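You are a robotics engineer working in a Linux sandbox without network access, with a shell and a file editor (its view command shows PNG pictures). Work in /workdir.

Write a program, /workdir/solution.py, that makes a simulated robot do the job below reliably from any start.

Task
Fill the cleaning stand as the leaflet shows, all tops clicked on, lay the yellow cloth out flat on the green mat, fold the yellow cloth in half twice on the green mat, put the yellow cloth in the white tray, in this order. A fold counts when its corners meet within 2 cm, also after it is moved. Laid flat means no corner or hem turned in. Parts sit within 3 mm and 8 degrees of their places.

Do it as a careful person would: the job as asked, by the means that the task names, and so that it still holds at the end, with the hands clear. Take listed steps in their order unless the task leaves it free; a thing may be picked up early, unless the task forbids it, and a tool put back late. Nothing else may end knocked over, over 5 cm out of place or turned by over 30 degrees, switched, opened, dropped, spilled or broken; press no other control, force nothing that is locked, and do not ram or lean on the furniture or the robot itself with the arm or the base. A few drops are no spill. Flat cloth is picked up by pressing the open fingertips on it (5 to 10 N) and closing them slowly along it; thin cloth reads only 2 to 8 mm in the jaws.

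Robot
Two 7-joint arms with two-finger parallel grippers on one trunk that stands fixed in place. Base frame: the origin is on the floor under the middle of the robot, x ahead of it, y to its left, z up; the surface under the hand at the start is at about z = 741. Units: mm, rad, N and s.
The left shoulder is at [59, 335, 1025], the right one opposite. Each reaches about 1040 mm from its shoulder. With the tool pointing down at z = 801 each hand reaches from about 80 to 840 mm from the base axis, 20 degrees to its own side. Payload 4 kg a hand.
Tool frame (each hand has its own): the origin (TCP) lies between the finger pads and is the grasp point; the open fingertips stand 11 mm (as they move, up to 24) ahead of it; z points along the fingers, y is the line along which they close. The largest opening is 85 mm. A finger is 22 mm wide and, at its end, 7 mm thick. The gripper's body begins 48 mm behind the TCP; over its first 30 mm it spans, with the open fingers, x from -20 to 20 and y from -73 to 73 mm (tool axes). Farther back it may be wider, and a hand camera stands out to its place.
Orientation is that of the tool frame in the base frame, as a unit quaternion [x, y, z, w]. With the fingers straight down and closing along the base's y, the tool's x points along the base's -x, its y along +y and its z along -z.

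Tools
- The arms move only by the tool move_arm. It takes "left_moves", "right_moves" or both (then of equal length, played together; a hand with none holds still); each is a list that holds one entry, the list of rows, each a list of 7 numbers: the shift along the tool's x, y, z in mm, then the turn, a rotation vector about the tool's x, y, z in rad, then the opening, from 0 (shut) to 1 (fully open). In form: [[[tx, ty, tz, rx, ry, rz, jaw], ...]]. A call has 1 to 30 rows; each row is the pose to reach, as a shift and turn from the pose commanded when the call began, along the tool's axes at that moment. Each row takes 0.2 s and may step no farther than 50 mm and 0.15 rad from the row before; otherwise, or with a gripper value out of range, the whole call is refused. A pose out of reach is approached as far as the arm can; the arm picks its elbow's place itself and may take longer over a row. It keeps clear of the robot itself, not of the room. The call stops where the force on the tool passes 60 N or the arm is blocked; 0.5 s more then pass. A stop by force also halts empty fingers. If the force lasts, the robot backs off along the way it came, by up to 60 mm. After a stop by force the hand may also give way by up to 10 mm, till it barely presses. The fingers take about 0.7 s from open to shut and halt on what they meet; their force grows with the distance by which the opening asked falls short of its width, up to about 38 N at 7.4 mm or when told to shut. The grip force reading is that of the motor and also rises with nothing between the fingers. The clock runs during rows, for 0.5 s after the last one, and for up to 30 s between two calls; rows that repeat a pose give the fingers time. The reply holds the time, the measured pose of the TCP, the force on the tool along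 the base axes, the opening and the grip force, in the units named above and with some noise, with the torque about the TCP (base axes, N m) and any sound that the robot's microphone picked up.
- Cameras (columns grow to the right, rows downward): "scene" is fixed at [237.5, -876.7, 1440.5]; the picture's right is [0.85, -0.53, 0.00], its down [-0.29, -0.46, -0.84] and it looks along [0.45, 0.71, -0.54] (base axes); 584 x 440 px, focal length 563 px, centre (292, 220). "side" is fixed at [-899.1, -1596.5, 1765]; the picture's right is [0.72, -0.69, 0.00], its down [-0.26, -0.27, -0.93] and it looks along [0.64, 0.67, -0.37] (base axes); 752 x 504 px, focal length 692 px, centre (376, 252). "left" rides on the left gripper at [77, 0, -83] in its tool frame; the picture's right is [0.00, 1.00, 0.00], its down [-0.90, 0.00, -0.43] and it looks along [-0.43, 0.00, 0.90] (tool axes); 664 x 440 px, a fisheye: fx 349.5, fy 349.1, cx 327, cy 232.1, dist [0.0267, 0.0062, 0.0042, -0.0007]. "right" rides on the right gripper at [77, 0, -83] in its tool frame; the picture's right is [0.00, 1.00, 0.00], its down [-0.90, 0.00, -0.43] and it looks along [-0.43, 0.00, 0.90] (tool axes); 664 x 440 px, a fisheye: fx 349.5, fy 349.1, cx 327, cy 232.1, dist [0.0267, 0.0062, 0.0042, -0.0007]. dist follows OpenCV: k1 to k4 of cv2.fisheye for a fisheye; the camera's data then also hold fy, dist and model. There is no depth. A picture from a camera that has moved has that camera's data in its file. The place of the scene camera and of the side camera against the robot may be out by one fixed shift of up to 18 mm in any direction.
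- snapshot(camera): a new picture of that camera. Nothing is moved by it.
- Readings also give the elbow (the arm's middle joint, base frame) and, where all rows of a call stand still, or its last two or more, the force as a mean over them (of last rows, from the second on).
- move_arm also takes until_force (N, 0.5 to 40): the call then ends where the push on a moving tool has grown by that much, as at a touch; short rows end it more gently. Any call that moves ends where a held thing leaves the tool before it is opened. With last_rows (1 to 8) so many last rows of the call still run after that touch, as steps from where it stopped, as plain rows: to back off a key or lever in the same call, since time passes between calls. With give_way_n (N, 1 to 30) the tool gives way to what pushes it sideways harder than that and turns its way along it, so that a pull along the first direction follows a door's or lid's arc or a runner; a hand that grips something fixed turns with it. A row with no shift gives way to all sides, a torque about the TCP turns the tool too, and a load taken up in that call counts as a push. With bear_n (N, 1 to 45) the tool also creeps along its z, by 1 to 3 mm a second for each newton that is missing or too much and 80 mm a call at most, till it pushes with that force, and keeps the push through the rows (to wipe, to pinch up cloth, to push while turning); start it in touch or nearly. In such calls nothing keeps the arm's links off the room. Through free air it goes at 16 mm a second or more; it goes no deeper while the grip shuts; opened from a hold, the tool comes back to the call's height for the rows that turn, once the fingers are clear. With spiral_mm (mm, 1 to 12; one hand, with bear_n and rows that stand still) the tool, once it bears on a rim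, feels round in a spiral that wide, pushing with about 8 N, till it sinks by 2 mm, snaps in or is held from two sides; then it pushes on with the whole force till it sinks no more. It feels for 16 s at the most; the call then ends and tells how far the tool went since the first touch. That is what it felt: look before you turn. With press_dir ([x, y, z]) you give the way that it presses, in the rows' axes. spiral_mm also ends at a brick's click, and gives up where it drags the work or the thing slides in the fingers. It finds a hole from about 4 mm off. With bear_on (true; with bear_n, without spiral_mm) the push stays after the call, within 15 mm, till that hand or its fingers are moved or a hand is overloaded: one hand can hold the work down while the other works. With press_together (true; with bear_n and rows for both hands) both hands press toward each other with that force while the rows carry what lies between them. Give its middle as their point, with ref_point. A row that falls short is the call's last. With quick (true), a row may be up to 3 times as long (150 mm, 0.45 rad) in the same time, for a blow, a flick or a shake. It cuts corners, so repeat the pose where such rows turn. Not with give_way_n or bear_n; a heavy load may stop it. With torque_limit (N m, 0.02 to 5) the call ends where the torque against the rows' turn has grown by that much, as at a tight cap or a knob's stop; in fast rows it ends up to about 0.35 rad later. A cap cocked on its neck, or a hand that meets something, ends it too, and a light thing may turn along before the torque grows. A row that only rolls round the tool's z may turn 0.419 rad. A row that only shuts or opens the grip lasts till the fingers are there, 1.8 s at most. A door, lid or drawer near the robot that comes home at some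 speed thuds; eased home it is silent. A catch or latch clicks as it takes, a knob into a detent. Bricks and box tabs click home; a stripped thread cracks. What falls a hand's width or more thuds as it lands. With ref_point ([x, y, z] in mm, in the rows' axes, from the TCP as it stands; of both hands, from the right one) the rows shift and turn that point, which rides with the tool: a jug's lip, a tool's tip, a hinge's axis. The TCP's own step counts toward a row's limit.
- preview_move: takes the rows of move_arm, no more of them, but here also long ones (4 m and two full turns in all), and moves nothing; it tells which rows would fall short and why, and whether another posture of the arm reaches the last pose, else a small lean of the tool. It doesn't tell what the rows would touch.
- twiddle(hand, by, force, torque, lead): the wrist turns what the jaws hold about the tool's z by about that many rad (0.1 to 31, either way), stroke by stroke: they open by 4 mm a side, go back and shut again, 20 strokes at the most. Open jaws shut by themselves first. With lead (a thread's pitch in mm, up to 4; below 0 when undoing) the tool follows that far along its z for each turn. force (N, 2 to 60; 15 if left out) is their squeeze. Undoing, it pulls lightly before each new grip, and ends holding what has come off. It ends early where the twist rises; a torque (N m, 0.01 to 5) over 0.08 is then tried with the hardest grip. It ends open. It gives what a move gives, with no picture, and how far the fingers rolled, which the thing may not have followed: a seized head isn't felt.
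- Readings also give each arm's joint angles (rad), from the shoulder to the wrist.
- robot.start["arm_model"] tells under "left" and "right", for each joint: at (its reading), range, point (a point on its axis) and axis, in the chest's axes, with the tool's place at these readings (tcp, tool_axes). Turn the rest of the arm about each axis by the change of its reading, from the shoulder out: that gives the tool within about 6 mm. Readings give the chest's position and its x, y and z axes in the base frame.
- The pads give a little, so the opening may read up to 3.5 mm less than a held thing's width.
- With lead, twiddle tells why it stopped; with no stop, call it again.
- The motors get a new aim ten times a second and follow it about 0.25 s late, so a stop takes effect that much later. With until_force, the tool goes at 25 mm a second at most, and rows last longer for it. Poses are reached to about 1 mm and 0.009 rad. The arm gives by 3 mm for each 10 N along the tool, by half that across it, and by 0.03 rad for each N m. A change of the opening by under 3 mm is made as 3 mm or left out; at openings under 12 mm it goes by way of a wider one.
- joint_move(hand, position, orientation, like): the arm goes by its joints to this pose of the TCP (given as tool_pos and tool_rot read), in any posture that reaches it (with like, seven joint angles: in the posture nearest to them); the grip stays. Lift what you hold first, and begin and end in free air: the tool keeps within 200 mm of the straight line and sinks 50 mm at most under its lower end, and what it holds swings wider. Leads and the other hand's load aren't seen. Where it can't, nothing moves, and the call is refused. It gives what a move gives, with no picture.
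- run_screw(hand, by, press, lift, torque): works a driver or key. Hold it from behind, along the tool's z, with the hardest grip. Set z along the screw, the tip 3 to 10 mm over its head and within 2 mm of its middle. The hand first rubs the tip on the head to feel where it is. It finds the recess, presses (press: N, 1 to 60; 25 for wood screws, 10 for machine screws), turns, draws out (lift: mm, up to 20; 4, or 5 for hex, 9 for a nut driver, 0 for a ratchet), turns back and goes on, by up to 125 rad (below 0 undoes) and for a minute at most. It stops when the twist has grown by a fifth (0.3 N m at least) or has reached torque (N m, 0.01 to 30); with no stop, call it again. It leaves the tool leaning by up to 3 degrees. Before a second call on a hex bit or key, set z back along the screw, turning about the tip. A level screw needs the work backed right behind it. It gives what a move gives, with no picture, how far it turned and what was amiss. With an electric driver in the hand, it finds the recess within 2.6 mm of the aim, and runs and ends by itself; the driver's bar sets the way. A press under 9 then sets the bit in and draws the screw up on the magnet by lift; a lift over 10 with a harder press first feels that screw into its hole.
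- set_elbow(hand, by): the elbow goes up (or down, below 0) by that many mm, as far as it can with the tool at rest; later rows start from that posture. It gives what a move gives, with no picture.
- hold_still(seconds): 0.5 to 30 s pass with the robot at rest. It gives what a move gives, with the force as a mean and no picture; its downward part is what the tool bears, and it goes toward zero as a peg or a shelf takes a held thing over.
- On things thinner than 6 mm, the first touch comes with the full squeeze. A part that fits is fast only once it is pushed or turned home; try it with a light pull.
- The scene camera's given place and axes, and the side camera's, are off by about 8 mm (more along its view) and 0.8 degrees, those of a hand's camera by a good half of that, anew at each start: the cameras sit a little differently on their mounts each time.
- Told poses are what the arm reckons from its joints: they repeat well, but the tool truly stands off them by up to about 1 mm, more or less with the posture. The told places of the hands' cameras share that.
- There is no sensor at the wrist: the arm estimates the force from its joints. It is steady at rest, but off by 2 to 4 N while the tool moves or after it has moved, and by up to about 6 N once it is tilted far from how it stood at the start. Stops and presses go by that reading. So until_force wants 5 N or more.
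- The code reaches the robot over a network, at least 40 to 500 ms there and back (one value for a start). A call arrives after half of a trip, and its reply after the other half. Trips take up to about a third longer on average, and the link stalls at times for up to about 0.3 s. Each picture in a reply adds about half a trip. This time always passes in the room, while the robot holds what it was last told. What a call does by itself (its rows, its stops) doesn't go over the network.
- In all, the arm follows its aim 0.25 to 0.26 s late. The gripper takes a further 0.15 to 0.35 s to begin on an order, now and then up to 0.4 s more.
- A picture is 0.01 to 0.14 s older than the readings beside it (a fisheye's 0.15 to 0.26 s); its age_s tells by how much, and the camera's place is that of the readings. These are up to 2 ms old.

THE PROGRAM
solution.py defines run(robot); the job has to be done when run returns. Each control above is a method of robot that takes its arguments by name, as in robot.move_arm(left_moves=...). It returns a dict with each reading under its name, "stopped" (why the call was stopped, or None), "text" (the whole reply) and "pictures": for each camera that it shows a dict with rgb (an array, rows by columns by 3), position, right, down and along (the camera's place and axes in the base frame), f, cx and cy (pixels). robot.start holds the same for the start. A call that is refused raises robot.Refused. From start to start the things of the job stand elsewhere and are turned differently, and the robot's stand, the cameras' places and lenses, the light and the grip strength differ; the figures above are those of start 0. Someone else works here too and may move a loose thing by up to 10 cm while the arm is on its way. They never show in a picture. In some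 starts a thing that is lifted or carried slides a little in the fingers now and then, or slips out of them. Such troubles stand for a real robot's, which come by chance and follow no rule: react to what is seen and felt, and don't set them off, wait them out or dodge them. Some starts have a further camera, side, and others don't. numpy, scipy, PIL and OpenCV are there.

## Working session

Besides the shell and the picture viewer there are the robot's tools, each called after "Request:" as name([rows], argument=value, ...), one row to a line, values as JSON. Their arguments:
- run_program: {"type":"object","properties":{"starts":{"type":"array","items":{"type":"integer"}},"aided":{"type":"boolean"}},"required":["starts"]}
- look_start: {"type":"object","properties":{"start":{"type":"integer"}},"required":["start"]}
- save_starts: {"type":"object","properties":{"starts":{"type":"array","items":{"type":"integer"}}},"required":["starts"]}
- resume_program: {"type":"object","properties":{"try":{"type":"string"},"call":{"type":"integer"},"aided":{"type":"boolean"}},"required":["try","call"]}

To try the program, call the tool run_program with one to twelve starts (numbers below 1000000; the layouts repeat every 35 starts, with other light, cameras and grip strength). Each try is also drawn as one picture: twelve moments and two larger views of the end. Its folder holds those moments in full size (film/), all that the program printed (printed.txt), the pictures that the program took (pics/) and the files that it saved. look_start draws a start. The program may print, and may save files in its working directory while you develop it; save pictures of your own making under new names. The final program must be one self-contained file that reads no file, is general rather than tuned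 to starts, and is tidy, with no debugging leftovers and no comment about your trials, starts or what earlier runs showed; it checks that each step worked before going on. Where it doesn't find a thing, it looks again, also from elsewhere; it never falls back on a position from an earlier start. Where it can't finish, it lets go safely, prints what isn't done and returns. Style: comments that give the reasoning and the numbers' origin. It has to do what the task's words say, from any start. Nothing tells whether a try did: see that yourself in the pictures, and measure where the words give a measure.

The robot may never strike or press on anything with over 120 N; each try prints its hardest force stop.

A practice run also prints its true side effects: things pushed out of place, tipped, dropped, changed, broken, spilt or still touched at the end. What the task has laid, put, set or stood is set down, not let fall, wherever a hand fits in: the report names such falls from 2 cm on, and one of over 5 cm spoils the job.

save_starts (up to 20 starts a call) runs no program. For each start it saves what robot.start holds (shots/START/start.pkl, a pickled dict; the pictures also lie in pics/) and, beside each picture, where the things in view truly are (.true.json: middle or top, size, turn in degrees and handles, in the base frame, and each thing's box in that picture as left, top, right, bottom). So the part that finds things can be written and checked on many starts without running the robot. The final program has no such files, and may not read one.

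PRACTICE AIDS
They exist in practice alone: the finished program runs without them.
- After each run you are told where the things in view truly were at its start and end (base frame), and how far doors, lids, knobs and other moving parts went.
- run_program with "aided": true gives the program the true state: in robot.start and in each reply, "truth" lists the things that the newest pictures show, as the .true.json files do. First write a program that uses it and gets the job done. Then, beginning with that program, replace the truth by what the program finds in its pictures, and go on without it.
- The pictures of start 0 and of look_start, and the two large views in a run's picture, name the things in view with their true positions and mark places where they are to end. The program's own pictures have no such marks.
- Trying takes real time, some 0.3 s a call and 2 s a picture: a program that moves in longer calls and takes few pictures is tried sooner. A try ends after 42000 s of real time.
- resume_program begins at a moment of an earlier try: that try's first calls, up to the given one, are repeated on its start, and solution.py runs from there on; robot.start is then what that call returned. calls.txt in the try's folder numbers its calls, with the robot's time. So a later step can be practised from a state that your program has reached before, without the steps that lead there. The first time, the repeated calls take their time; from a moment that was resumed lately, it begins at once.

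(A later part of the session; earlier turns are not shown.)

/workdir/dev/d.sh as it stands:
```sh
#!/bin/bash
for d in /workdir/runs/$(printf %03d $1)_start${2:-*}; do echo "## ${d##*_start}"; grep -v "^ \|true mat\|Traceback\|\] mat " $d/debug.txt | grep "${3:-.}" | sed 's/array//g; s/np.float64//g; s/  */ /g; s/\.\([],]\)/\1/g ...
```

```bash
cd /workdir && python3 dev/cs.py 91 2>&1 | sed -n '/235/,$p' | head -150
```

```text
159: stand(1 troubles) | .17#82 r2.4 l1.9 c307 .45#91 !(no second corner lies open) r1.9 c317 l1.9 c318 .60#109 P1.9 .77#112 | .97#113 f1.6 !(the cloth is no longer where it was) | .97#116 f1.6 !(the cloth is no longer where it was) | .97#119 f1.6 !(the cloth is no longer where it was) | .98#122 P1.9 l3.6 c191 !(commanded pose is now the measured one) | .35#130 P3.1 l1.9 c257 r1.9 c337 l1.6 c316 .57#154 P1.9 .75#157 | .97#158 f1.6 !(the cloth is no longer where it was) | .96#161 f1.6 !(the cloth is no longer where it was) | .97#164 f1.6 !(the cloth is no longer where it was) | .97#167 P1.9 l4.0 c167 !(a hand stays 14 mm short of its aim) | .15#175 r2.9 l2.4 c167 r1.9 c336 l1.9 c328 .40#202 P2.4 .77#205 | .96#206 IRON | .33#207 r1.2 l1.9 c224 r1.9 c327 l1.9 c303 .44#231 P2.4 .72#234 | .97#235 f1.5 !(the cloth is no longer where it was) | .97#238 f1.5 !(the cloth is no longer where it was) | .98#241 f1.5 !(the cloth is no longer where it was) | .98#244 P2.4 l1.9 c307 .46#254 P2.4 .72#257 | .97#258 FLAT !(the cloth is no longer where it was) | .97#261 FLAT !(the cloth is no longer where it was) | .97#264 FLAT !(the cloth is no longer where it was) | .90#267 P1.9 l2.4 c169 !(dev time limit) NOT:he yellow cloth. Reason: dev time limit.
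208: stand(0 troubles) | .31#70 r0.0 P2.5 l2.0 c304 .41#82 P2.8 .60#85 | .87#86 .87#87 f1.2 P3.5/6.5 .64#93 | 1.01#94 FLAT P2.5/2.5 | .50#100 oh25/27 R(3,2,0.97,0) F2.8:11.4/2.8:3.3 | .26#109 S6 R(0.5,4,0.99,0) E6.0 S7 | .25#115 S9 R(3,0.64,0.98,0) in-25 Done.
209: stand(1 troubles) | .29#77 r2.0 l2.3 c310 .47#87 !(no second corner lies open) r2.0 c328 l2.0 c319 .47#103 !(no second corner lies open) r2.0 c347 l2.0 c335 .62#122 P2.0 .79#125 | .99#126 FLAT P2.3/2.3 | .49#132 oh27/26 R(1,4,0.96,0) F3.5:1.0/3.5:0.5 | .26#141 S8 R(2,4,0.98,0) E4.9 S8 | .25#147 S8 R(1,0.77,0.97,0) in-24 Done.
219: stand(2 troubles) | .27#83 r2.4 l1.9 c296 .49#93 !(no second corner lies open) r1.9 c315 l1.9 c329 .68#110 P1.9 .76#113 | .99#114 FLAT P2.4/2.4 | .50#120 oh26/24 R(2,5,0.96,0) F3.2:1.9/2.9:3.3 | .26#129 S10 R(0.66,8,0.98,0) E4.8 S11 | .25#135 S7 R(3,1,0.96,0) in-28 Done.
223: stand(0 troubles) | .25#71 r2.7 l2.1 c288 .46#80 !(no second corner lies open) r2.1 c308 l2.1 c348 .73#98 P2.1 .76#101 | .99#102 FLAT P2.4/2.4 | .50#108 oh25/24 R(4,5,0.97,0) F2.7:3.5/4.8:0.0 | .26#117 S9 R(1,8,0.98,0) E5.1 S8 | .25#123 S6 R(2,3,0.96,0) in-16 Done.
224: stand(0 troubles) | .31#69 r0.0 P2.3 l2.0 c315 .49#79 !(no second corner lies open) r2.0 c316 l2.0 c326 .66#96 P2.0 .71#99 | 1.00#100 FLAT P2.3/2.3 | .50#106 oh22/24 R(6,4,0.97,0) F2.3:14.6/2.9:10.0 | .26#115 S10 R(3,8,0.97,0) E4.9 S10 | .25#121 S7 R(4,2,0.96,0) in-23 Done.
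226: stand(1 troubles) | .26#79 r8.3 l2.1 c296 .49#89 !(no second corner lies open) r2.1 c310 l1.6 c317 .65#105 P2.3 .78#108 | .99#109 FLAT P2.3/2.3 | .50#115 oh25/22 R(6,4,0.96,0) F3.1:2.4/2.3:35.6 | .26#124 S7 R(2,5,0.98,0) E6.0 S7 | .24#130 S7 R(3,0.55,0.95,0) in-21 Done.
230: stand(0 troubles) | .32#69 r0.0 P2.0 l1.5 c325 .44#81 P4.4 .61#84 | .84#85 f1.4 P2.4/2.4 .84#91 | 1.01#92 FLAT P2.4/2.4 | .49#98 oh26/27 R(1,4,0.97,0) F3.3:2.2/3.3:1.7 | .26#107 S11 R(4,8,0.98,0) P2.0 l2.0 c283 r2.0 c325 l2.0 c311 .50#130 P2.4 .76#133 | 1.00#134 FLAT P2.9/2.4 | .49#140 oh29/27 R(8,3,0.95,0) F2.9:19.2/2.9:19.3 | .26#149 S15 R(4,8,0.97,0) E5.9 S13 | .26#155 S13 R(2,8,0.96,0) in-25 Done.
231: stand(1 troubles) | .23#85 r2.7 l3.4 c164 r4.2 c222 l1.9 c223 r1.9 c322 l1.9 c305 .44#127 P2.3 .79#130 | .99#131 FLAT P2.3/2.3 | .49#137 oh22/24 R(1,2,0.97,0) F2.7:9.7/2.7:4.7 | .26#146 S10 R(3,9,0.96,0) E6.1 S11 | .25#152 S8 R(3,2,0.97,0) in-21 Done.
235: stand(1 troubles) | .27#79 r2.2 l1.9 c303 .45#89 !(no second corner lies open) r1.9 c315 l1.9 c288 .55#105 P2.2 .72#108 | .99#109 FLAT P2.2/3.0 | .50#115 oh23/27 R(4,3,0.97,0) F3.0:12.3/2.2:11.8 | .26#124 S26 R(4,13,0.91,0) P1.9 l1.9 c276 r3.0 c282 l2.2 c268 r2.2 c267 l1.9 c232 r1.9 c323 l1.9 c320 .59#184 P2.2 .80#187 | 1.00#188 FLAT P8.9/2.2 !(kinked, so the halves would be unequal) | .87#193 f-0.0 P10.4/3.7 .75#199 | 1.00#200 FLAT P2.2/2.2 | .48#206 oh28/44 R(14,-0.7,0.93,660) P3.7 l3.3 c243 r3.0 c233 l4.1 c233 r3.0 c252 l3.0 c235 r3.0 c203 l3.0 c196 r3.7 c219 l3.3 c218 !(the cloth stays tangled) | .15#286 r2.2 l1.9 c274 r1.9 c309 l1.9 c327 .54#309 P4.1 .62#312 NOT:he yellow cloth. Reason: dev time limit.
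236: stand(0 troubles) | .30#70 r0.0 P2.5 l2.5 c329 .45#83 P2.5 .80#86 | 1.00#87 FLAT P4.3/2.5 | .50#93 oh26/27 R(4,4,0.96,0) F2.9:8.0/3.2:1.3 | .26#102 S8 R(0.69,6,0.98,0) E4.0 S8 | .25#108 S11 R(2,2,0.95,0) in-18 Done.
238: stand(1 troubles) | .31#77 r2.3 l2.1 c328 .49#89 !(no second corner lies open) r2.3 c328 l2.1 c332 .57#105 P2.1 .78#108 | 1.00#109 FLAT P2.3/2.3 | .50#115 oh24/24 R(4,5,0.96,0) F3.1:2.1/2.3:46.9 | .26#124 S11 R(4,9,0.95,0) E3.9 S10 | .25#130 S9 R(4,0.88,0.95,0) in-20 Done.
```

```bash
cd /workdir && cat dev/src/80_folder.py
```

```text
# ---------------------------------------------------------------- spreading and folding

MARGIN = 14.0  # from the middle of a finger to the cloth's edge beside it: half its width and 3 mm
OVERHANG = 25.0  # enough of the strip beyond the bench's edge to be gripped; more would droop too far
CLOTH_STEPS = 40  # five will do when all goes well
STRIP_Y = -40.0  # where the strip is laid: the left hand stays well off the stand


class Folder:
    """Spreads, folds and puts away the cloth. Places are in the mat's axes."""

    def __init__(self, rig, bench):
        self.rig, self.mat, self.hands = rig, bench.mat, ClothHands(rig, bench)
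        self.place = np.array([-80.0, -370.0, 0.0])  # where to look first
        self.folds = 0  # how often the cloth was folded since it lay flat
        self.shakes = self.lays = 0  # how often it was shaken out, and laid again since
        self.ironings = 0  # a ripple in a corner that outlasts them has to be put up with
        self.open_corner = None  # where the second fold was to bring all corners together
        self.towed_way = None  # once it is on its way to the tray: from its middle to where both folds meet

    def look(self):
        park(self.rig, "left")
        patch = self.hands.see(self.place)
        self.place = patch.middle
        return patch

    def find_tray(self):
        """Look from two sides, and from more if that doesn't show it. In a picture
        that is too bright, white and grey look alike; then the other hand's camera has to do."""
        for hand, yaws in (("right", (-0.5, 0.3, -0.9)), ("left", (-0.8, -1.3, -0.4))):
            park_both(self.rig)
            views = []
            for yaw in yaws:
                rot = pitched(self.mat.yaw + yaw, 0.75)
                views.append(self.rig.look_at(hand, self.mat.to_base([200, -320, 0]), 380, rot, 0.36))
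                if len(views) > 1 and (tray := search_tray(views, self.mat)):
                    return tray
        raise Trouble("the white tray is not in view")

    def lay_abreast(self, end, way, hang, drag, half=0.0, yaw=0.0, left_lower=0.0):
        """Lift the cloth with both hands until it hangs free, turn to face `yaw`, stretch it to twice
        `half` if it is held closer, and lay it out toward `way`; the hands' middle ends at `end`."""
        hands = self.hands
        middle, apart, facing = hands.grips()
        hands.carry({hand: [(at_height(hands.tips(hand), max(90, middle[2])), hands.yaw(hand), 0)] for hand in HANDS})
        top, *path = laying_path(np.array(end, float), way, hang, drag)
        places = np.linspace(at_height(middle, max(middle[2], top[2])), top, 7)
        hands.carry_abreast(list(zip(places, np.linspace(facing, yaw, 7))), apart)
        hands.widen(half)
        half = hands.grips()[1] if half > apart else apart
        print('abreast', half, *[self.rig.force(h) for h in HANDS]); CLOTH_(self.mat, 'hang') #DEV
        hands.carry_abreast([(place, yaw) for place in path], half, 25, left_lower)
        self.place = at_height(end - way * hang / 3, 0)

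    def take_hold(self, patch):
        """Get the cloth into the right hand by as few layers as can be: layers that are crushed
        together stay puckered. Best is a smooth place, else a heap's rim."""
        hands, (smooth, radius) = self.hands, patch.smooth_place()
        heaped = radius < 52
        tips = [patch.outline[np.argmax(patch.outline @ heading(2.0 - 1.3 * k))] for k in range(5 * heaped)]
        spots = [(tip + 30 * patch.inward(tip), bearing(patch.inward(tip))) for tip in tips]
        poses = []
        for spot, way in spots + [(smooth, 0.8 * self.shakes), (patch.middle, 0.0)]:
            with contextlib.suppress(Trouble):
                yaws = sorted(wrap(way + np.array([0, np.pi])), key=lambda yaw: abs(yaw + 0.3))
                poses.append(hands.pinch_pose("right", spot, yaws))
        if not poses:
            raise Trouble("there is no place to take hold of the cloth")
        pos, rot = poses[self.shakes % len(poses)]
        self.shakes += 1
        hands.approach(patch, {"right": (pos, rot)}, 0)
        self.rig.go("right", pos + 12 * UP, rot, stride=12)
        if not (heaped and hands.shut_on("right")):  # a pleat that stands up needs no pressing
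            hands.gather({"right": (pos, rot)})
        hands.carry({"right": [(at_height(place, z), hands.yaw("right"), 0)
                               for place, z in ((hands.tips("right"), 70), (patch.middle, 300))]})

    def shake_out(self, patch):
        """Passed from hand to hand by whatever hangs lowest, the cloth untangles and comes to hang by two
        opposite corners. Whatever fails after that, one hand keeps its corner, and the passing goes on."""
        hands = self.hands
        self.folds, self.towed_way, self.lays = 0, None, 0
        self.take_hold(patch)
        for attempt in range(5):
            if self.rig.state['time_s'] > TIME_LIMIT: raise Trouble('dev time limit') #DEV
            if firm := "left" in hands.holding:  # only a corner that was taken in the air is sure to stand a pull
                hands.hand_over("right")
            hands.hand_over("left")
            if hands.grips()[1] > 135 and self.rig.opening("left") < 2.6:  # it hung long, and this is one layer
                try:
                    hands.widen(190 * firm)
                    self.change_to_next_corner(attempt)
                    # Taken in the air, the left corner curls, and its side hangs that much shorter.
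                    return self.lay_flat(25, half=CLOTH / 2 - 24, left_lower=55)
                except Trouble as trouble:
                    print('TROUBLE', trouble) #DEV
                    if not hands.keep_one_hold():
                        raise
        raise Trouble("the cloth stays tangled")

    def change_to_next_corner(self, attempt):
        """Laid out by two opposite corners, the cloth is a triangle of two layers. The right hand
        changes over to its apex, which is a neighbour of the left hand's corner."""
        hands, held = self.hands, np.array([10.0, 165.0, 0.0])
        # It starts low and in front of the bench: drawn up over the edge, the apex can't be tucked under.
        self.lay_abreast(held - hands.grips()[1] * LEFT + (TRAY_RIM + 5) * UP, AHEAD, 140, 190)
        hands.release(["right"])
        patch = hands.see(held - [75, 225, 0], whole=False)
        corner = patch.next_corner(held)
        along = corner.edges[1]
        print('next', corner.tip, corner.flaw, norm(corner.tip - held), along @ unit(held - corner.tip)) #DEV
        if corner.flaw > 2 + attempt / 2:  # if no better one comes, a blunt one has to do
            raise Trouble("no second corner lies open")
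        grip = corner.tip + MARGIN * along + (6 + PINCH / 2) * across(-along)
        hands.pinch(patch, {"right": hands.pinch_pose("right", grip, bearing(-along) + np.array([0, 0.3, 0.6, 0.9]))}, 0)

    def poses_abreast(self, left, right, shift, turns=None):
        """For a pinch with both hands at the ends of a line, moved by `shift`. Each hand's camera stands
        that turn off the way which the pair faces: if not given, outward, but never toward the wrists' stops."""
        along = unit(left - right)
        facing = bearing(-across(along))
        turns = turns or ((np.pi / 2, -np.pi / 2) if abs(facing) < 0.6 else [-np.copysign(np.pi / 2, facing)] * 2)
        grips = (left - MARGIN * along + shift, right + MARGIN * along + shift)
        poses = {hand: self.hands.pinch_pose(hand, grip, [facing + own]) for hand, grip, own in zip(HANDS, grips, turns)}
        if abs(facing) > 1.9 or not self.rig.arms_fit(poses):
            raise Trouble("the arms would be in each other's way")
        return poses

    def lay_flat(self, y=0.0, **hold):
        """Lay the cloth, held by two corners, toward the robot and on over the bench's edge, where the
        pinched hem falls out by its weight. Then draw it back onto the mat, pressing on its far corners.
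        One hand or the other has it all the time, so it can't slide off the bench."""
        hands = self.hands
        self.lay_abreast([BENCH_FRONT - 30, y, 20], -AHEAD, 245, 130, **hold)
        hands.release(["left"])
        patch = hands.see([-140, y + 70, 0], whole=False, hand="left")
        if patch.area < 0.4 * CLOTH ** 2:
            raise Trouble("the cloth lies doubled")
        inner = patch.grid[patch.depth > 21]
        right = inner[np.argmax(inner @ (AHEAD - LEFT))]
        crowding = np.maximum(180 - np.linalg.norm(inner - right, axis=1), 0)  # the hands need that much room
        corner = patch.farthest(AHEAD + LEFT)
        if tucked := corner.flaw > 0.8:  # pressed, a corner that is tucked under would stay so for good
            crowding += np.maximum(70 - np.linalg.norm(inner - corner.tip, axis=1), 0)
        starts = {"left": inner[np.argmax(inner @ (AHEAD + LEFT) - 20 * crowding)], "right": right}
        spin, goals = 0.0, {hand: (CLOTH / 2 - 22) * (AHEAD + side * LEFT) - 30 * AHEAD for hand, side in SIDES.items()}
        if tucked or norm(starts["left"] - right) < 0.72 * CLOTH:
            # A side is turned in. The right one is swung round to where both hands can take it.
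            spin = np.clip(-0.42 - bearing(right - hands.tips("right")), -0.8, 0)
            span = turn(spin * UP) @ (starts["left"] - right)
            goals["right"] = np.array([min(73, 150 - span[0]), -138, 0])  # the left hand reaches no farther
            goals["left"] = goals["right"] + span
        print('tug', starts, goals, spin) #DEV
        poses = {hand: hands.pose(start, turn(-spin * UP) @ hands.pinch_pose(hand, goals[hand], [0, -0.8], 15)[1])
                 for hand, start in starts.items()}
        for hand, pose in poses.items():
            if hand in hands.holding:
                hands.release([hand])
            hands.approach(patch, {hand: pose}, 0, 0)
            hands.touch(hand, *pose)
        hands.slide({hand: goals[hand] - starts[hand] for hand in HANDS},
                    [(share, 0, 0) for share in (0, 0, *np.linspace(0, 1, 20), 1, 1)], spin, bear_n=6)
        self.place = -30 * AHEAD

    def spread(self, patch):
        """One step toward a flat cloth: it is laid again from one of its edges, ironed, or else shaken out."""
        self.folds, self.towed_way, self.lays = 0, None, self.lays + 1
        plans = []
        for left, right in patch.true_edges():
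            side = (right - left) / CLOTH
            # Best is an edge of full length; the right one turns the cloth, so other corners hang free next.
            merit = across(side)[1] + 15 * min(norm(side), 0.97)
            with contextlib.suppress(Trouble):
                plans.append((merit, self.poses_abreast(left, right, (8 + PINCH / 2) * unit(across(side)))))
        print('edges', [round(bearing(across(b - a)), 1) for a, b in patch.true_edges()]) #DEV
        # The near corners have just hung free, and two more layings open the far ones, unless they are puckered.
        worst = max(patch.four_corners()[:2 if self.lays < 3 else 4], key=patch.flaw_at)
        if (not plans or self.lays == 3) and patch.area > 0.93 * CLOTH ** 2 and patch.flaw_at(worst) > 1:
            print('IRON') #DEV
            self.ironings += 1
            self.hands.iron(patch, worst)
        elif not plans or self.lays > 5 or patch.area < 0.55 * CLOTH ** 2:
            self.shake_out(patch)
        else:
            _, poses = max(plans, key=lambda plan: plan[0])
            print('facing %.1f' % bearing(across((poses['right'][0] - poses['left'][0]) @ self.mat.rot))) #DEV
            self.hands.pinch(patch, poses)
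            self.lay_flat()

    def fold_once(self, patch):
        """Lifted by its middle line, the cloth hangs in two equal halves. It is laid on the mat so, with
        an end of that strip toward the robot, and then drawn on till this end is over the bench's edge."""
        hands = self.hands
        near_left, near_right, far_right, far_left = (corner.point for corner in patch.four_corners())
        hands.pinch(patch, self.poses_abreast((near_left + far_left) / 2, (near_right + far_right) / 2, 0, [-np.pi / 2] * 2))
        if max(map(self.rig.opening, HANDS)) > 6:  # a clean pleat reads 2.4 mm
            raise Trouble("the pleat is kinked, so the halves would be unequal")
        end = np.array([BENCH_FRONT - OVERHANG + CLOTH / 2, STRIP_Y - CLOTH / 4 + PINCH / 2, 8])
        self.lay_abreast(end + [85, 85, 0], -LEFT, (CLOTH - PINCH) / 2, 70, yaw=np.pi / 2)
        self.rig.fingers(HANDS, [0] * 5)  # time to settle
        # The lower half lags as it is drawn along; the last stretch, straight across, brings it back in line.
        hands.carry_abreast([(end + 35 * LEFT, np.pi / 2), (end, np.pi / 2)], hands.grips()[1], stride=25)
        self.place = at_height(end + CLOTH / 6 * LEFT, 0)
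        # The fold stands between the fingers; as they open, the rear ones tip it over.
        hands.slide(dict.fromkeys(HANDS, -LEFT),
                    [(2, 0, 20), (6, 0, 40), (14, 0, 60), (24, 0, 60), (34, 2, 60), (44, 10, 60), (48, 30, 60)])

    def fold_again(self, patch):
        """From both sides the hands take the strip's overhanging end by its faces, which is the one sure way
        to get both layers, and turn it over onto the far end by rolling their wrists."""
        rig, mat, hands, way = self.rig, self.mat, self.hands, -patch.box()[1]
        corners = dict(zip(("right", "left"), (corner.point for corner in patch.four_corners()[2:])))

        def pose(hand, inside, z, opening, angle=0.0, forward=0.0, dip=0.47):
            """With the lower fingertip that far inside the strip's side, after that much of the half turn."""
            side, share = SIDES[hand], (1 - np.cos(angle)) / 2
            run = (corners[hand][0] - BENCH_FRONT + 23) / way[0]  # the fingers' links pass the bench with 3 mm to spare
            tip = corners[hand] + (share * (2 * run - CLOTH) - run + forward) * way - side * inside * across(way)
            tip += share * np.array([-6, 3.5, 0])  # the upper half creeps forward as it settles, and to the right when towed
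            dip += 0.25 * (angle / np.pi - np.sin(angle))  # as little as keeps the hand off the bench
            rot = (turn((mat.yaw + share * bearing(way)) * UP) @ turn(side * dip * AHEAD) @ turn(angle * LEFT)
                   @ np.column_stack([AHEAD, side * UP, -side * LEFT]))
            return mat.to_base(tip + z * UP) + rot @ [0, np.copysign(opening / 2, rot[2, 1]), -tip_ahead(opening)], rot

        def move(stages):
            return rig.send({hand: [(*rig.row_to(hand, *pose(hand, *stage)), rig.jaws[hand] if hands.holding else stage[2])
                                    for stage in stages + stages[-1:] * 2] for hand in HANDS})

        # The wrists go down first: level with the shoulders, they would be too near to them.
        way_in = {hand: [pose(hand, -70, 80, 60, forward=55), pose(hand, -60, 50, 60, forward=40, dip=0.1),
                         pose(hand, -60, 50, 60, dip=0.1)] for hand in HANDS}
        arc = [(31, 5 + 11 * angle / np.pi + 100 * np.sin(angle), TWO_LAYERS, angle) for angle in np.linspace(0, np.pi, 27)[1:]]
        for hand in ("right", "left"):
            rig.jaws[hand] = 60
            rig.swing_to(hand, *way_in[hand][0])
        rig.travel(way_in, stride=25, within=1.5)
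        try:
            rig.travel({hand: [pose(hand, -35, -40, 60), pose(hand, 26, -40, 60)] for hand in HANDS}, stride=10, until_force=14)
            [rig.look(h) for h in HANDS] #DEV
            # The lower fingers lift the end off the bench; pressed down past its edge, it would buckle.
            move([(26, 5 - 45 * opening / 60, opening) for opening in np.linspace(54, TWO_LAYERS, 10)])
            print('faces', [(rig.opening(h), rig.state[h + '_gripper_force']) for h in HANDS]); CLOTH_(mat, 'shut') #DEV
            hands.holding = set(HANDS)
            hands.tighten()
            if ARC_TEST: n = ARC_TEST.pop(); move(arc[:n]); move(arc[n - 1::-1]); raise Trouble('test abort') #DEV
            if move(arc) or not hands.has_hold():  # laid back, the end can be taken again
                move(arc[np.argmin([norm(pose("right", *stage)[0] - rig.pos("right")) for stage in arc])::-1])
                raise Trouble("the strip's end slipped from the fingers")
        except Trouble:
            hands.holding = set()
            rig.fingers(HANDS, [60])
            rig.play({hand: [(rig.pos(hand) - 70 * rig.rot(hand)[:, 2], rig.rot(hand)), *way_in[hand][::-1]] for hand in HANDS}, 20)
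            raise
        print('flipped', [(rig.opening(h), rig.force(h)) for h in HANDS]); CLOTH_(mat, 'flipped') #DEV
        hands.holding = set()
        move([(31, 16, opening, np.pi) for opening in (12, 20, 28, 36, 36, 36)])
        [rig.look(h) for h in HANDS]; CLOTH_(mat, 'opened', False) #DEV
        move([(inside, 16, 36, np.pi) for inside in np.linspace(31, -45, 12)])
        hands.lift(HANDS)
        self.place = (corners["left"] + corners["right"]) / 2 - CLOTH / 4 * way
        self.open_corner = corners["left"]

    def put_away(self, patch):
        """Hung up, the folded cloth would fall open. So it is towed, lying, by the corner where all its
        layers are joined. It follows like a trailer of 100 mm, which runs 0.12 rad askew."""
        hands, (centre, yaw) = self.hands, self.hands.tray
        corner = patch.farthest(self.towed_way).point
        way = unit(corner - patch.middle)
        first = corner - (PINCH + 100) * way
        diagonal = min(yaw + np.pi / 4 * np.array([-3, -1, 1]), key=lambda angle: abs(angle - bearing(centre - first)))
        final, height, end = diagonal + 0.12, TRAY_RIM + 30, centre + 41 * heading(diagonal + 0.27)
        # In a far tray the hand has to lean, and the cloth then lies farther out. That leaves room to spare the arm's reach.
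        lean = yaw_and_lean(hands.reaching("right", end, tool_rot(0))[1])[1] @ self.mat.rot
        last = end - 50 * norm(lean) * lean - 100 * heading(final)
        course = bearing(last - first) if norm(last - first) > 120 else bearing(way)
        stages = ([(first, angle, 20 + 28 * (norm(last - first) < 250)) for angle in np.linspace(bearing(way), course, 5)]
                  + [(axle, course, height) for axle in np.linspace(first, last, 8)[1:]]
                  + [(last, angle, height - 5) for angle in np.linspace(course, final, 4)[1:]] + [(last, final, 22)])
        hands.pinch_corner(patch, corner, -way)
        print('tow', np.degrees([bearing(way), course, diagonal]), lean, (hands.tips("right") - corner) @ way) #DEV
        try:
            hands.carry({"right": [(axle + 100 * heading(angle) + z * UP, angle + np.pi / 2, 0)
                                   for axle, angle, z in stages]}, stride=8)  # any faster, the rim shifts the layers
        finally:
            self.towed_way = heading(hands.yaw("right") - np.pi / 2)
            self.place = at_height(hands.tips("right"), 0) - 60 * self.towed_way
        print('towed'); self.rig.look('right'); CLOTH_(self.mat, 'towed', False) #DEV
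        hands.release(["right"], 30)

    def is_strip(self, patch):
        """Whether the first fold is good, its far corners lying as one, and has its end over the bench's edge."""
        overhangs = [BENCH_FRONT + CLOTH - corner.point[0] for corner in patch.four_corners()[2:]]
        print('overhangs', overhangs) #DEV
        return (patch.is_rectangle(CLOTH - 4, CLOTH / 2, less=24) and patch.creases() < 30
                and patch.four_corners()[3].flaw < 1 and np.allclose(overhangs, OVERHANG + 1, atol=9))

    def is_folded(self, patch):
        """Whether the second fold is good: square, smooth, and with no corner beyond the others."""
        corner = patch.four_corners()[3]
        beyond = np.maximum(corner.point - self.open_corner, 0)
        print('beyond', beyond) #DEV
        # Of the 20 mm, 7 are kept for the hidden corners and the layers' height.
        return patch.is_rectangle(CLOTH / 2, CLOTH / 2) and patch.creases() < 200 and corner.flaw < 1.2 and norm(beyond) < 13

    def stayed_folded(self, patch):
        """Whether the tow has left the folds whole. Layers that shift by 20 mm make a notch in the open corner."""
        return (patch.is_rectangle(CLOTH / 2, CLOTH / 2, less=25, more=9, share=0.85)
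                and patch.farthest(-self.towed_way).flaw < 1.25)

    def step(self, afresh):
        """Look at the cloth and do what comes next; tells whether all is done."""
        if self.hands.tray is None or self.folds == 2:
            self.hands.tray = self.find_tray()
        patch = self.look()
        on_mat = square_radius(patch.outline, np.zeros(3), 0) < self.mat.half + 5
        if afresh:
            self.shake_out(patch)
        elif self.towed_way is not None and self.stayed_folded(patch):
            print('in tray', square_radius(patch.outline, *self.hands.tray) - TRAY / 2) #DEV
            if square_radius(patch.outline, *self.hands.tray) < TRAY / 2 + 5:
                return True
            self.put_away(patch)
        elif self.folds == 2 and on_mat and self.is_folded(patch):
            self.towed_way = -AHEAD - LEFT
            self.put_away(patch)
        elif self.folds == 1 and self.is_strip(patch):
            self.fold_again(patch)
            self.folds = 2
        elif on_mat and patch.is_flat(self.ironings):
            print('FLAT', patch.creases()) #DEV
            self.fold_once(patch)
            self.folds = 1
        else:
            self.spread(patch)
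        return False

    def finish(self):
        setbacks = 0  # in a row; after three, the cloth is taken up afresh
        for _ in range(CLOTH_STEPS):
            try:
                print('=====', self.folds, self.rig.state['time_s']) #DEV
                if self.step(afresh=setbacks > 2):
                    return
                setbacks = 0
            except Trouble as trouble:
                print('TROUBLE', trouble) #DEV
                setbacks += 1
                self.hands.let_go()
                if setbacks > 7:
                    raise
            if self.rig.state['time_s'] > TIME_LIMIT: raise Trouble('dev time limit') #DEV
        raise Trouble("the cloth takes too many tries")
```

```bash
cd /workdir && dev/d.sh 91 235 '' 220 | sed -n '/=====/,$p' | head -150
```

```text
[67|p18] ===== spray bottle 0 153.5
[67|p18] grip plan [-1.5 0. 0. 21.46 7. ]
[67|p18] grip plan [-1.5 0. 0. 21.46 7. ]
[71|p19] sight spray bottle [ 0.15 -0.15 0. ] share 0.86 ERR [ 0.1 0.1 -0.3] tilt 0/0
[74|p19] closed 32.6
[76|p20] in hand spray bottle -0.3 foot -1.0 -1.0 deg share 0.93 ERR [ 0.2 0.1 -0. ] tilt 0/0
[76|p20] align [-0.04 0.77 0.01 -0.01 0.05 -0.76] ERR [-1.6 0. -0.3] yaw -0.2
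[80|p21] above ERR [-0.2 -0. 0.5] tilt 0/0 ([740.0, 461.0, 820.0], 0) ([740.0, 461.0, 820.0], 0) [739.27 461.61 769.68]
[81|p21] touch [0.03 0.66 0.2 ] None
[84|p22] sight spray bottle [0.15 0. 0. ] share 0.84 ERR [ 0.4 0.4 -0.3] tilt 0/0
[84|p22] placed ([739.0, 462.0, 792.0], 0) ([739.0, 462.0, 792.0], 0)
[84|p22] ===== blower bulb 0 213.7
[84|p22] grip plan [-0.9 0. 0. 17.85 7. ]
[84|p22] grip plan [-0.9 0. 0. 17.85 7. ]
[88|p23] sight blower bulb [-0.4 -0.45 0. ] share 0.95 ERR [-0.3 0.7 0.2] tilt 0/0
[91|p23] closed 43.7
[93|p24] in hand blower bulb 0.6 foot 0.2 -0.6 deg share 0.97 ERR [-0.6 0.1 0.2] tilt 0/0
[93|p24] align [-0.11 0.51 0.06 0.27 0.15 -0.19 -0.1 -0.74] ERR [-1. -0.3 -0.3] yaw -0.2
[95|p25] above ERR [0.5 0.4 0.3] tilt 0/0 ([743.0, 407.0, 817.0], 0) ([743.0, 407.0, 817.0], 0) [743.55 407.68 769.68]
[96|p25] touch [0.51 0.38 0.3 ] None
[99|p26] sight blower bulb [-0.15 0. 0. ] share 0.94 ERR [0.3 0.2 0.2] tilt 0/0
[99|p26] placed ([743.0, 408.0, 788.0], 0) ([743.0, 408.0, 788.0], 0)
[99|p26] ===== glue remover 0 242.7
[99|p26] grip plan [-1.5 0. 0. 31.4 7. ]
[99|p26] grip plan [-1.5 0. 0. 31.4 7. ]
[103|p27] sight glue remover [ 0. -0.85 0. ] share 1.44 ERR [-0.4 0.9 -0.3] tilt 0/0
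[106|p27] closed 24.1
[108|p28] in hand glue remover -1.1 foot -1.1 0.0 deg share 1.43 ERR [-0.4 0.5 -0.4] tilt 0/1
[108|p28] align [-0. 0.17 -0.05 0.22 0.05 -0.51] ERR [-0.5 -1. -0.3] yaw -0.3
[111|p29] above ERR [0.2 1.2 0.1] tilt 0/0 ([747.0, 359.0, 811.0], 0) ([747.0, 359.0, 811.0], 0) [747.08 359.88 769.68]
[112|p29] touch [0.24 0.68 0.1 ] None
[115|p30] sight glue remover [ 0.75 -0.15 0. ] share 1.01 ERR [-0.2 -0.1 -0.3] tilt 0/0
[115|p30] placed ([748.0, 360.0, 782.0], 0) ([748.0, 360.0, 782.0], 0)
[115|p30] ===== swab tube 0 273.2
[115|p30] grip plan [-1.5 0. 0. 24.18 7. ]
[115|p30] grip plan [-1.5 0. 0. 24.18 7. ]
[119|p31] sight swab tube [ 0.15 -0.15 0. ] share 0.80 ERR [ 0.7 0.2 -0.3] tilt 0/0
[122|p31] closed 20.0
[124|p32] in hand swab tube -0.3 foot -0.9 -1.0 deg share 0.88 ERR [ 0.2 0. -0.1] tilt 0/0
[124|p32] align [ 0.02 0.19 -0.01 -0.17] ERR [-0.9 -1. -0.3] yaw -0.1
[128|p33] above ERR [ 0. -0.2 -0. ] tilt 0/0 ([749.0, 325.0, 813.0], 0) ([749.0, 325.0, 813.0], 0) [748.96 325.43 769.68]
[129|p33] touch [0.85 0.37 0.2 ] None
[132|p34] sight swab tube [1. 0.4 0. ] share 0.68 ERR [-0. 0. -0.3] tilt 0/0
[132|p34] placed ([750.0, 326.0, 785.0], 0) ([750.0, 326.0, 785.0], 0)
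[132|p34] ===== lens brush 0 304.6
[132|p34] grip plan [-1.5 0. 0. 21.98 7. ]
[132|p34] grip plan [-1.5 0. 0. 21.98 7. ]
[136|p35] sight lens brush [ 0.4 -0.15 0. ] share 0.80 ERR [ 0.3 -0.3 0.2] tilt 0/0
[139|p35] closed 15.5
[141|p36] in hand lens brush 0.6 foot -0.8 -2.3 deg share 0.91 ERR [ 0.3 0.3 -0.1] tilt 0/0
[141|p36] align [-0. 0.01] ERR [-0.8 -1.5 -0.3] yaw -0.0
[143|p37] above ERR [0.1 0.4 0.5] tilt 0/0 ([751.0, 295.0, 811.0], 0) ([751.0, 295.0, 811.0], 0) [751.3 295.18 769.68]
[144|p37] touch [-0.21 0.16 0.1 ] None
[147|p38] sight lens brush [ 0. -0.15 0. ] share 0.67 ERR [0.3 0. 0.2] tilt 0/0
[147|p38] placed ([751.0, 295.0, 782.0], 0) ([751.0, 295.0, 782.0], 0)
[147|p38] ===== spray cap 0 333.1
[147|p38] grip plan [-1.5 0. 0. 42.16 7. ]
[153|p40] sight spray bottle [-0.4 1.6 0. ] share 0.87 ERR [ 0.5 0.4 -0.3] tilt 0/0
[153|p40] sight blower bulb [-0.6 1.75 0. ] share 0.95 ERR [0. 0.7 0.2] tilt 0/0
[153|p40] sight glue remover [0.75 1. 0. ] share 1.18 ERR [ 0.6 0.5 -0.3] tilt 0/0
[153|p40] sight swab tube [0.55 1.15 0. ] share 0.65 ERR [-0.2 0.3 -0.3] tilt 0/0
[153|p40] sight lens brush [0. 0. 0] share 0.00 ERR [0.3 0.2 0.2] tilt 0/0
[153|p40] align [-0.11 -0.27 0.54 -0.39 -0.42 0.39 0.06 0.26] ERR [-0.6 -0.1 -0.3] yaw 0.5
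[153|p40] grip plan [-1.5 0. 0. 42.16 7. ]
[158|p41] sight spray cap [ 0.4 -0.25 0. ] share 0.93 ERR [ 0.2 0.1 -0.3] tilt 0/0
[158|p41] mouth 1.01 0.88 ERR [ 0.2 0.1 -0.3] tilt 0/0
[161|p41] closed 24.1
[163|p42] in hand spray cap 0.7 foot 0.7 0.0 deg share 0.92 ERR [0.1 0.1 0.4] tilt 1/1
[163|p42] sight spray bottle [0. 0.25 0. ] share 0.88 ERR [ 0.3 0.4 -0.3] tilt 0/0
[165|p43] above ERR [ 0.5 -0.1 -0.2] tilt 0/0 ([739.0, 462.0, 856.0], 0) ([739.0, 461.0, 792.0], 0) [739.46 461.39 747.68]
[166|p43] touch [ 0.17 -0.32 1.2 ] None
[167|p43] press [738.8 461.7 3.5] [-0.9 -0.9 6. ] None 24.1 
[168|p43] press [738.6 461.6 3.3] [-1.4 -0.7 11.8] None 24.1 
[169|p43] press [738.7 461.3 2.3] [-1.4 -0.5 15.6] snap 24.1 
[173|p44] sight spray cap [0.85 0. 0. ] share 0.91 ERR [ 0.2 0.1 -0.3] tilt 0/0
[173|p44] placed ([740.0, 461.0, 827.0], 0) ([740.0, 461.0, 792.0], 0)
[173|p44] ===== swab cap 0 379.9
[173|p44] grip plan [-0.3 0. 0. 14.71 7. ]
[179|p46] sight spray bottle [0.85 1.25 0. ] share 0.92 ERR [ 0.2 1.4 -0.3] tilt 0/0
[179|p46] sight blower bulb [-0.4 0.55 0. ] share 0.95 ERR [0.1 0.8 0.2] tilt 0/0
[179|p46] sight glue remover [0.4 1.25 0. ] share 1.40 ERR [ 0.6 2.2 -0.3] tilt 0/0
[179|p46] sight swab tube [ 0.15 -0.6 0. ] share 0.76 ERR [-0. -0.1 -0.3] tilt 0/0
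[179|p46] sight lens brush [-1.25 -1.25 0. ] share 0.71 ERR [-0.1 0.4 0.2] tilt 0/0
[179|p46] align [-0.04 -0.75 0.72 -0.09 -0.52 -0.82 -0.58 1.01 0.54 1.64] ERR [-0.5 0.3 -0.3] yaw -0.1
[179|p46] grip plan [-0.3 0. 0. 15.31 7. ]
[184|p47] sight swab cap [-0.75 -0.4 0. ] share 0.91 ERR [-0.4 0.3 -0.3] tilt 0/0
[184|p47] mouth 1.04 0.87 ERR [-0.4 0.3 -0.3] tilt 0/0
[187|p47] closed 20.7
[189|p48] in hand swab cap 0.8 foot 0.8 0.0 deg share 0.94 ERR [0.1 0.4 0.1] tilt 0/0
[189|p48] sight swab tube [ 0.25 -1. 0. ] share 0.84 ERR [-0.4 -0.1 -0.3] tilt 0/0
[191|p49] above ERR [-0.4 0. -0.4] tilt 0/0 ([750.0, 326.0, 838.0], 0) ([750.0, 326.0, 785.0], 0) [749.98 325.92 747.68]
[192|p49] touch [-0.08 0.01 1.1 ] None
[193|p49] press [749.7 326. 3.5] [ 0. -2.9 6.5] None 20.7 
[194|p49] press [749.1 326. 3.5] [ 1.5 -1.9 10. ] None 20.7 
[195|p49] press [749. 325.9 3.3] [ 1. -1.5 15.8] None 20.7 
[196|p49] press [748.1 325.8 1.8] [ 0.7 0. 20.3] snap 20.7 
[200|p50] sight swab cap [ 1.15 -1. 0. ] share 0.83 ERR [ 0.5 -0.1 -0.3] tilt 0/0
[200|p50] placed ([750.0, 326.0, 817.0], 0) ([750.0, 326.0, 785.0], 0)
[200|p50] ===== dropper cap 0 427.8
[200|p50] grip plan [ 3.87 -0.61 0. 37.07 7. ]
[200|p50] grip plan [ 3.87 -0.61 0. 37.07 7. ]
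[204|p51] sight dropper cap [0.15 0. 0. ] share 0.94 ERR [0.6 0.3 0.2] tilt 90/90
[204|p51] mouth 1.14 0.63 ERR [0.6 0.3 0.2] tilt 90/90
[206|p52] sight dropper cap [0. 0. 0] share 0.94 ERR [0.6 0.3 0.2] tilt 90/90
[206|p52] mouth 1.02 0.84 ERR [0.6 0.3 0.2] tilt 90/90
[209|p52] closed 17.0
[209|p52] staged
[229|p52] set down at [ 0.18 -0.29 2.26]
[231|p52] ===== dropper cap 0 487.4
[231|p52] grip plan [-1.5 0. 0. 75.94 7. ]
[237|p54] sight spray bottle [0. 0.4 0. ] share 0.92 ERR [ 0.2 1. -0.3] tilt 0/0
[237|p54] sight blower bulb [-0.75 -0.15 0. ] share 0.95 ERR [0.1 0.6 0.2] tilt 0/0
[237|p54] sight glue remover [0.75 0.25 0. ] share 1.33 ERR [ 0.9 1.6 -0.3] tilt 0/0
[237|p54] sight swab tube [ 0.85 -1.25 0. ] share 0.73 ERR [ 0.2 -0.3 -0.3] tilt 0/0
[237|p54] sight lens brush [-0.45 -1.75 0. ] share 0.74 ERR [-0. 0.3 0.2] tilt 0/0
[237|p54] align [-0.02 -0.7 0.8 -0.15 -0.64 -0.54 -0.69 0.96 0.64 1.46] ERR [ 0.5 0. -0.3] yaw -0.0
[237|p54] grip plan [-1.5 0. 0. 75.94 7. ]
[242|p55] sight dropper cap [-28.4 25.2 0. ] share 0.00 ERR [-11.6 74.6 0.2] tilt 0/0
[242|p55] TROUBLE the dropper cap is no longer where it was
[261|p61] stand 0.73698527 ERR [-1.5 -2.4 -0.3] yaw -0.5
[261|p61] search dropper cap share 0.89 ERR [-0.4 0.2 0.2] tilt 0/0
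[261|p61] search blower nozzle share 0.81 ERR [ 0. 0.2 -0.3] tilt 90/90
[261|p61] SURVEY [] []
[261|p61] ===== dropper cap 1 538.4
[261|p61] grip plan [-1.5 0. 0. 75.94 7. ]
[267|p63] sight spray bottle [1.4 3. 0. ] share 0.90 ERR [ 0.2 1. -0.3] tilt 0/0
[267|p63] sight blower bulb [1. 2.45 0. ] share 0.95 ERR [0.1 0.5 0.2] tilt 0/0
[267|p63] sight glue remover [2.75 3. 0. ] share 1.08 ERR [ 0.7 1.7 -0.3] tilt 0/0
[267|p63] sight swab tube [3.4 1.75 0. ] share 0.64 ERR [ 0.5 -0. -0.3] tilt 0/0
[267|p63] sight lens brush [2. 1.15 0. ] share 0.75 ERR [-0.1 0.4 0.2] tilt 0/0
[267|p63] align [-0.03 -0.67 0.8 -0.09 -0.57 -0.62 -0.95 0.65 0.69 1.26] ERR [ 0.5 -0. -0.3] yaw -0.0
[267|p63] grip plan [-1.5 0. 0. 75.94 7. ]
[272|p64] sight dropper cap [0.4 0.15 0. ] share 0.96 ERR [0. 0.3 0.2] tilt 0/0
[272|p64] mouth 1.01 0.87 ERR [0. 0.3 0.2] tilt 0/0
[275|p64] closed 17.0
[277|p65] in hand dropper cap 1.0 foot 1.0 0.0 deg share 0.94 ERR [-0. 0.1 -0. ] tilt 0/0
[277|p65] sight glue remover [0.55 0.85 0. ] share 1.54 ERR [ 0.7 1.9 -0.3] tilt 0/0
[279|p66] above ERR [-0.3 0. -0. ] tilt 0/1 ([748.0, 361.0, 833.0], 1) ([747.0, 359.0, 782.0], 0) [747.75 360.66 747.68]
[280|p66] touch [ 0.65 -0.79 1.31] None
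[281|p66] press [748. 359.8 3.51] [-3.1 -2.1 6.6] None 17.0 
[282|p66] press [747. 359.9 3.41] [-1.1 -0.5 11.5] None 17.0 
[283|p66] press [747.4 360.1 3.21] [-1.4 -0.4 17.3] None 17.0 
[284|p66] press [747. 359.5 2.11] [-1.1 -1.5 21.3] snap 17.0 
[288|p67] sight dropper cap [0.4 1.4 0. ] share 0.92 ERR [-0.4 0.4 0.2] tilt 0/0
[288|p67] placed ([748.0, 361.0, 810.0], 0) ([748.0, 361.0, 782.0], 0)
[288|p67] ===== blower nozzle 1 591.8
[288|p67] grip plan [ 0.24 0. 0. 71.46 7. ]
[288|p67] grip plan [ 0.24 0. 0. 71.46 7. ]
[292|p68] sight blower nozzle [0. 0.4 0. ] share 0.83 ERR [ 0. 0.6 -0.3] tilt 90/90
[295|p68] closed 15.9
```

```bash
cd /workdir/dev && python3 top.py 4 400 91:235,109,115,124,188,193,200,206,312
```

```text
(no output)
```

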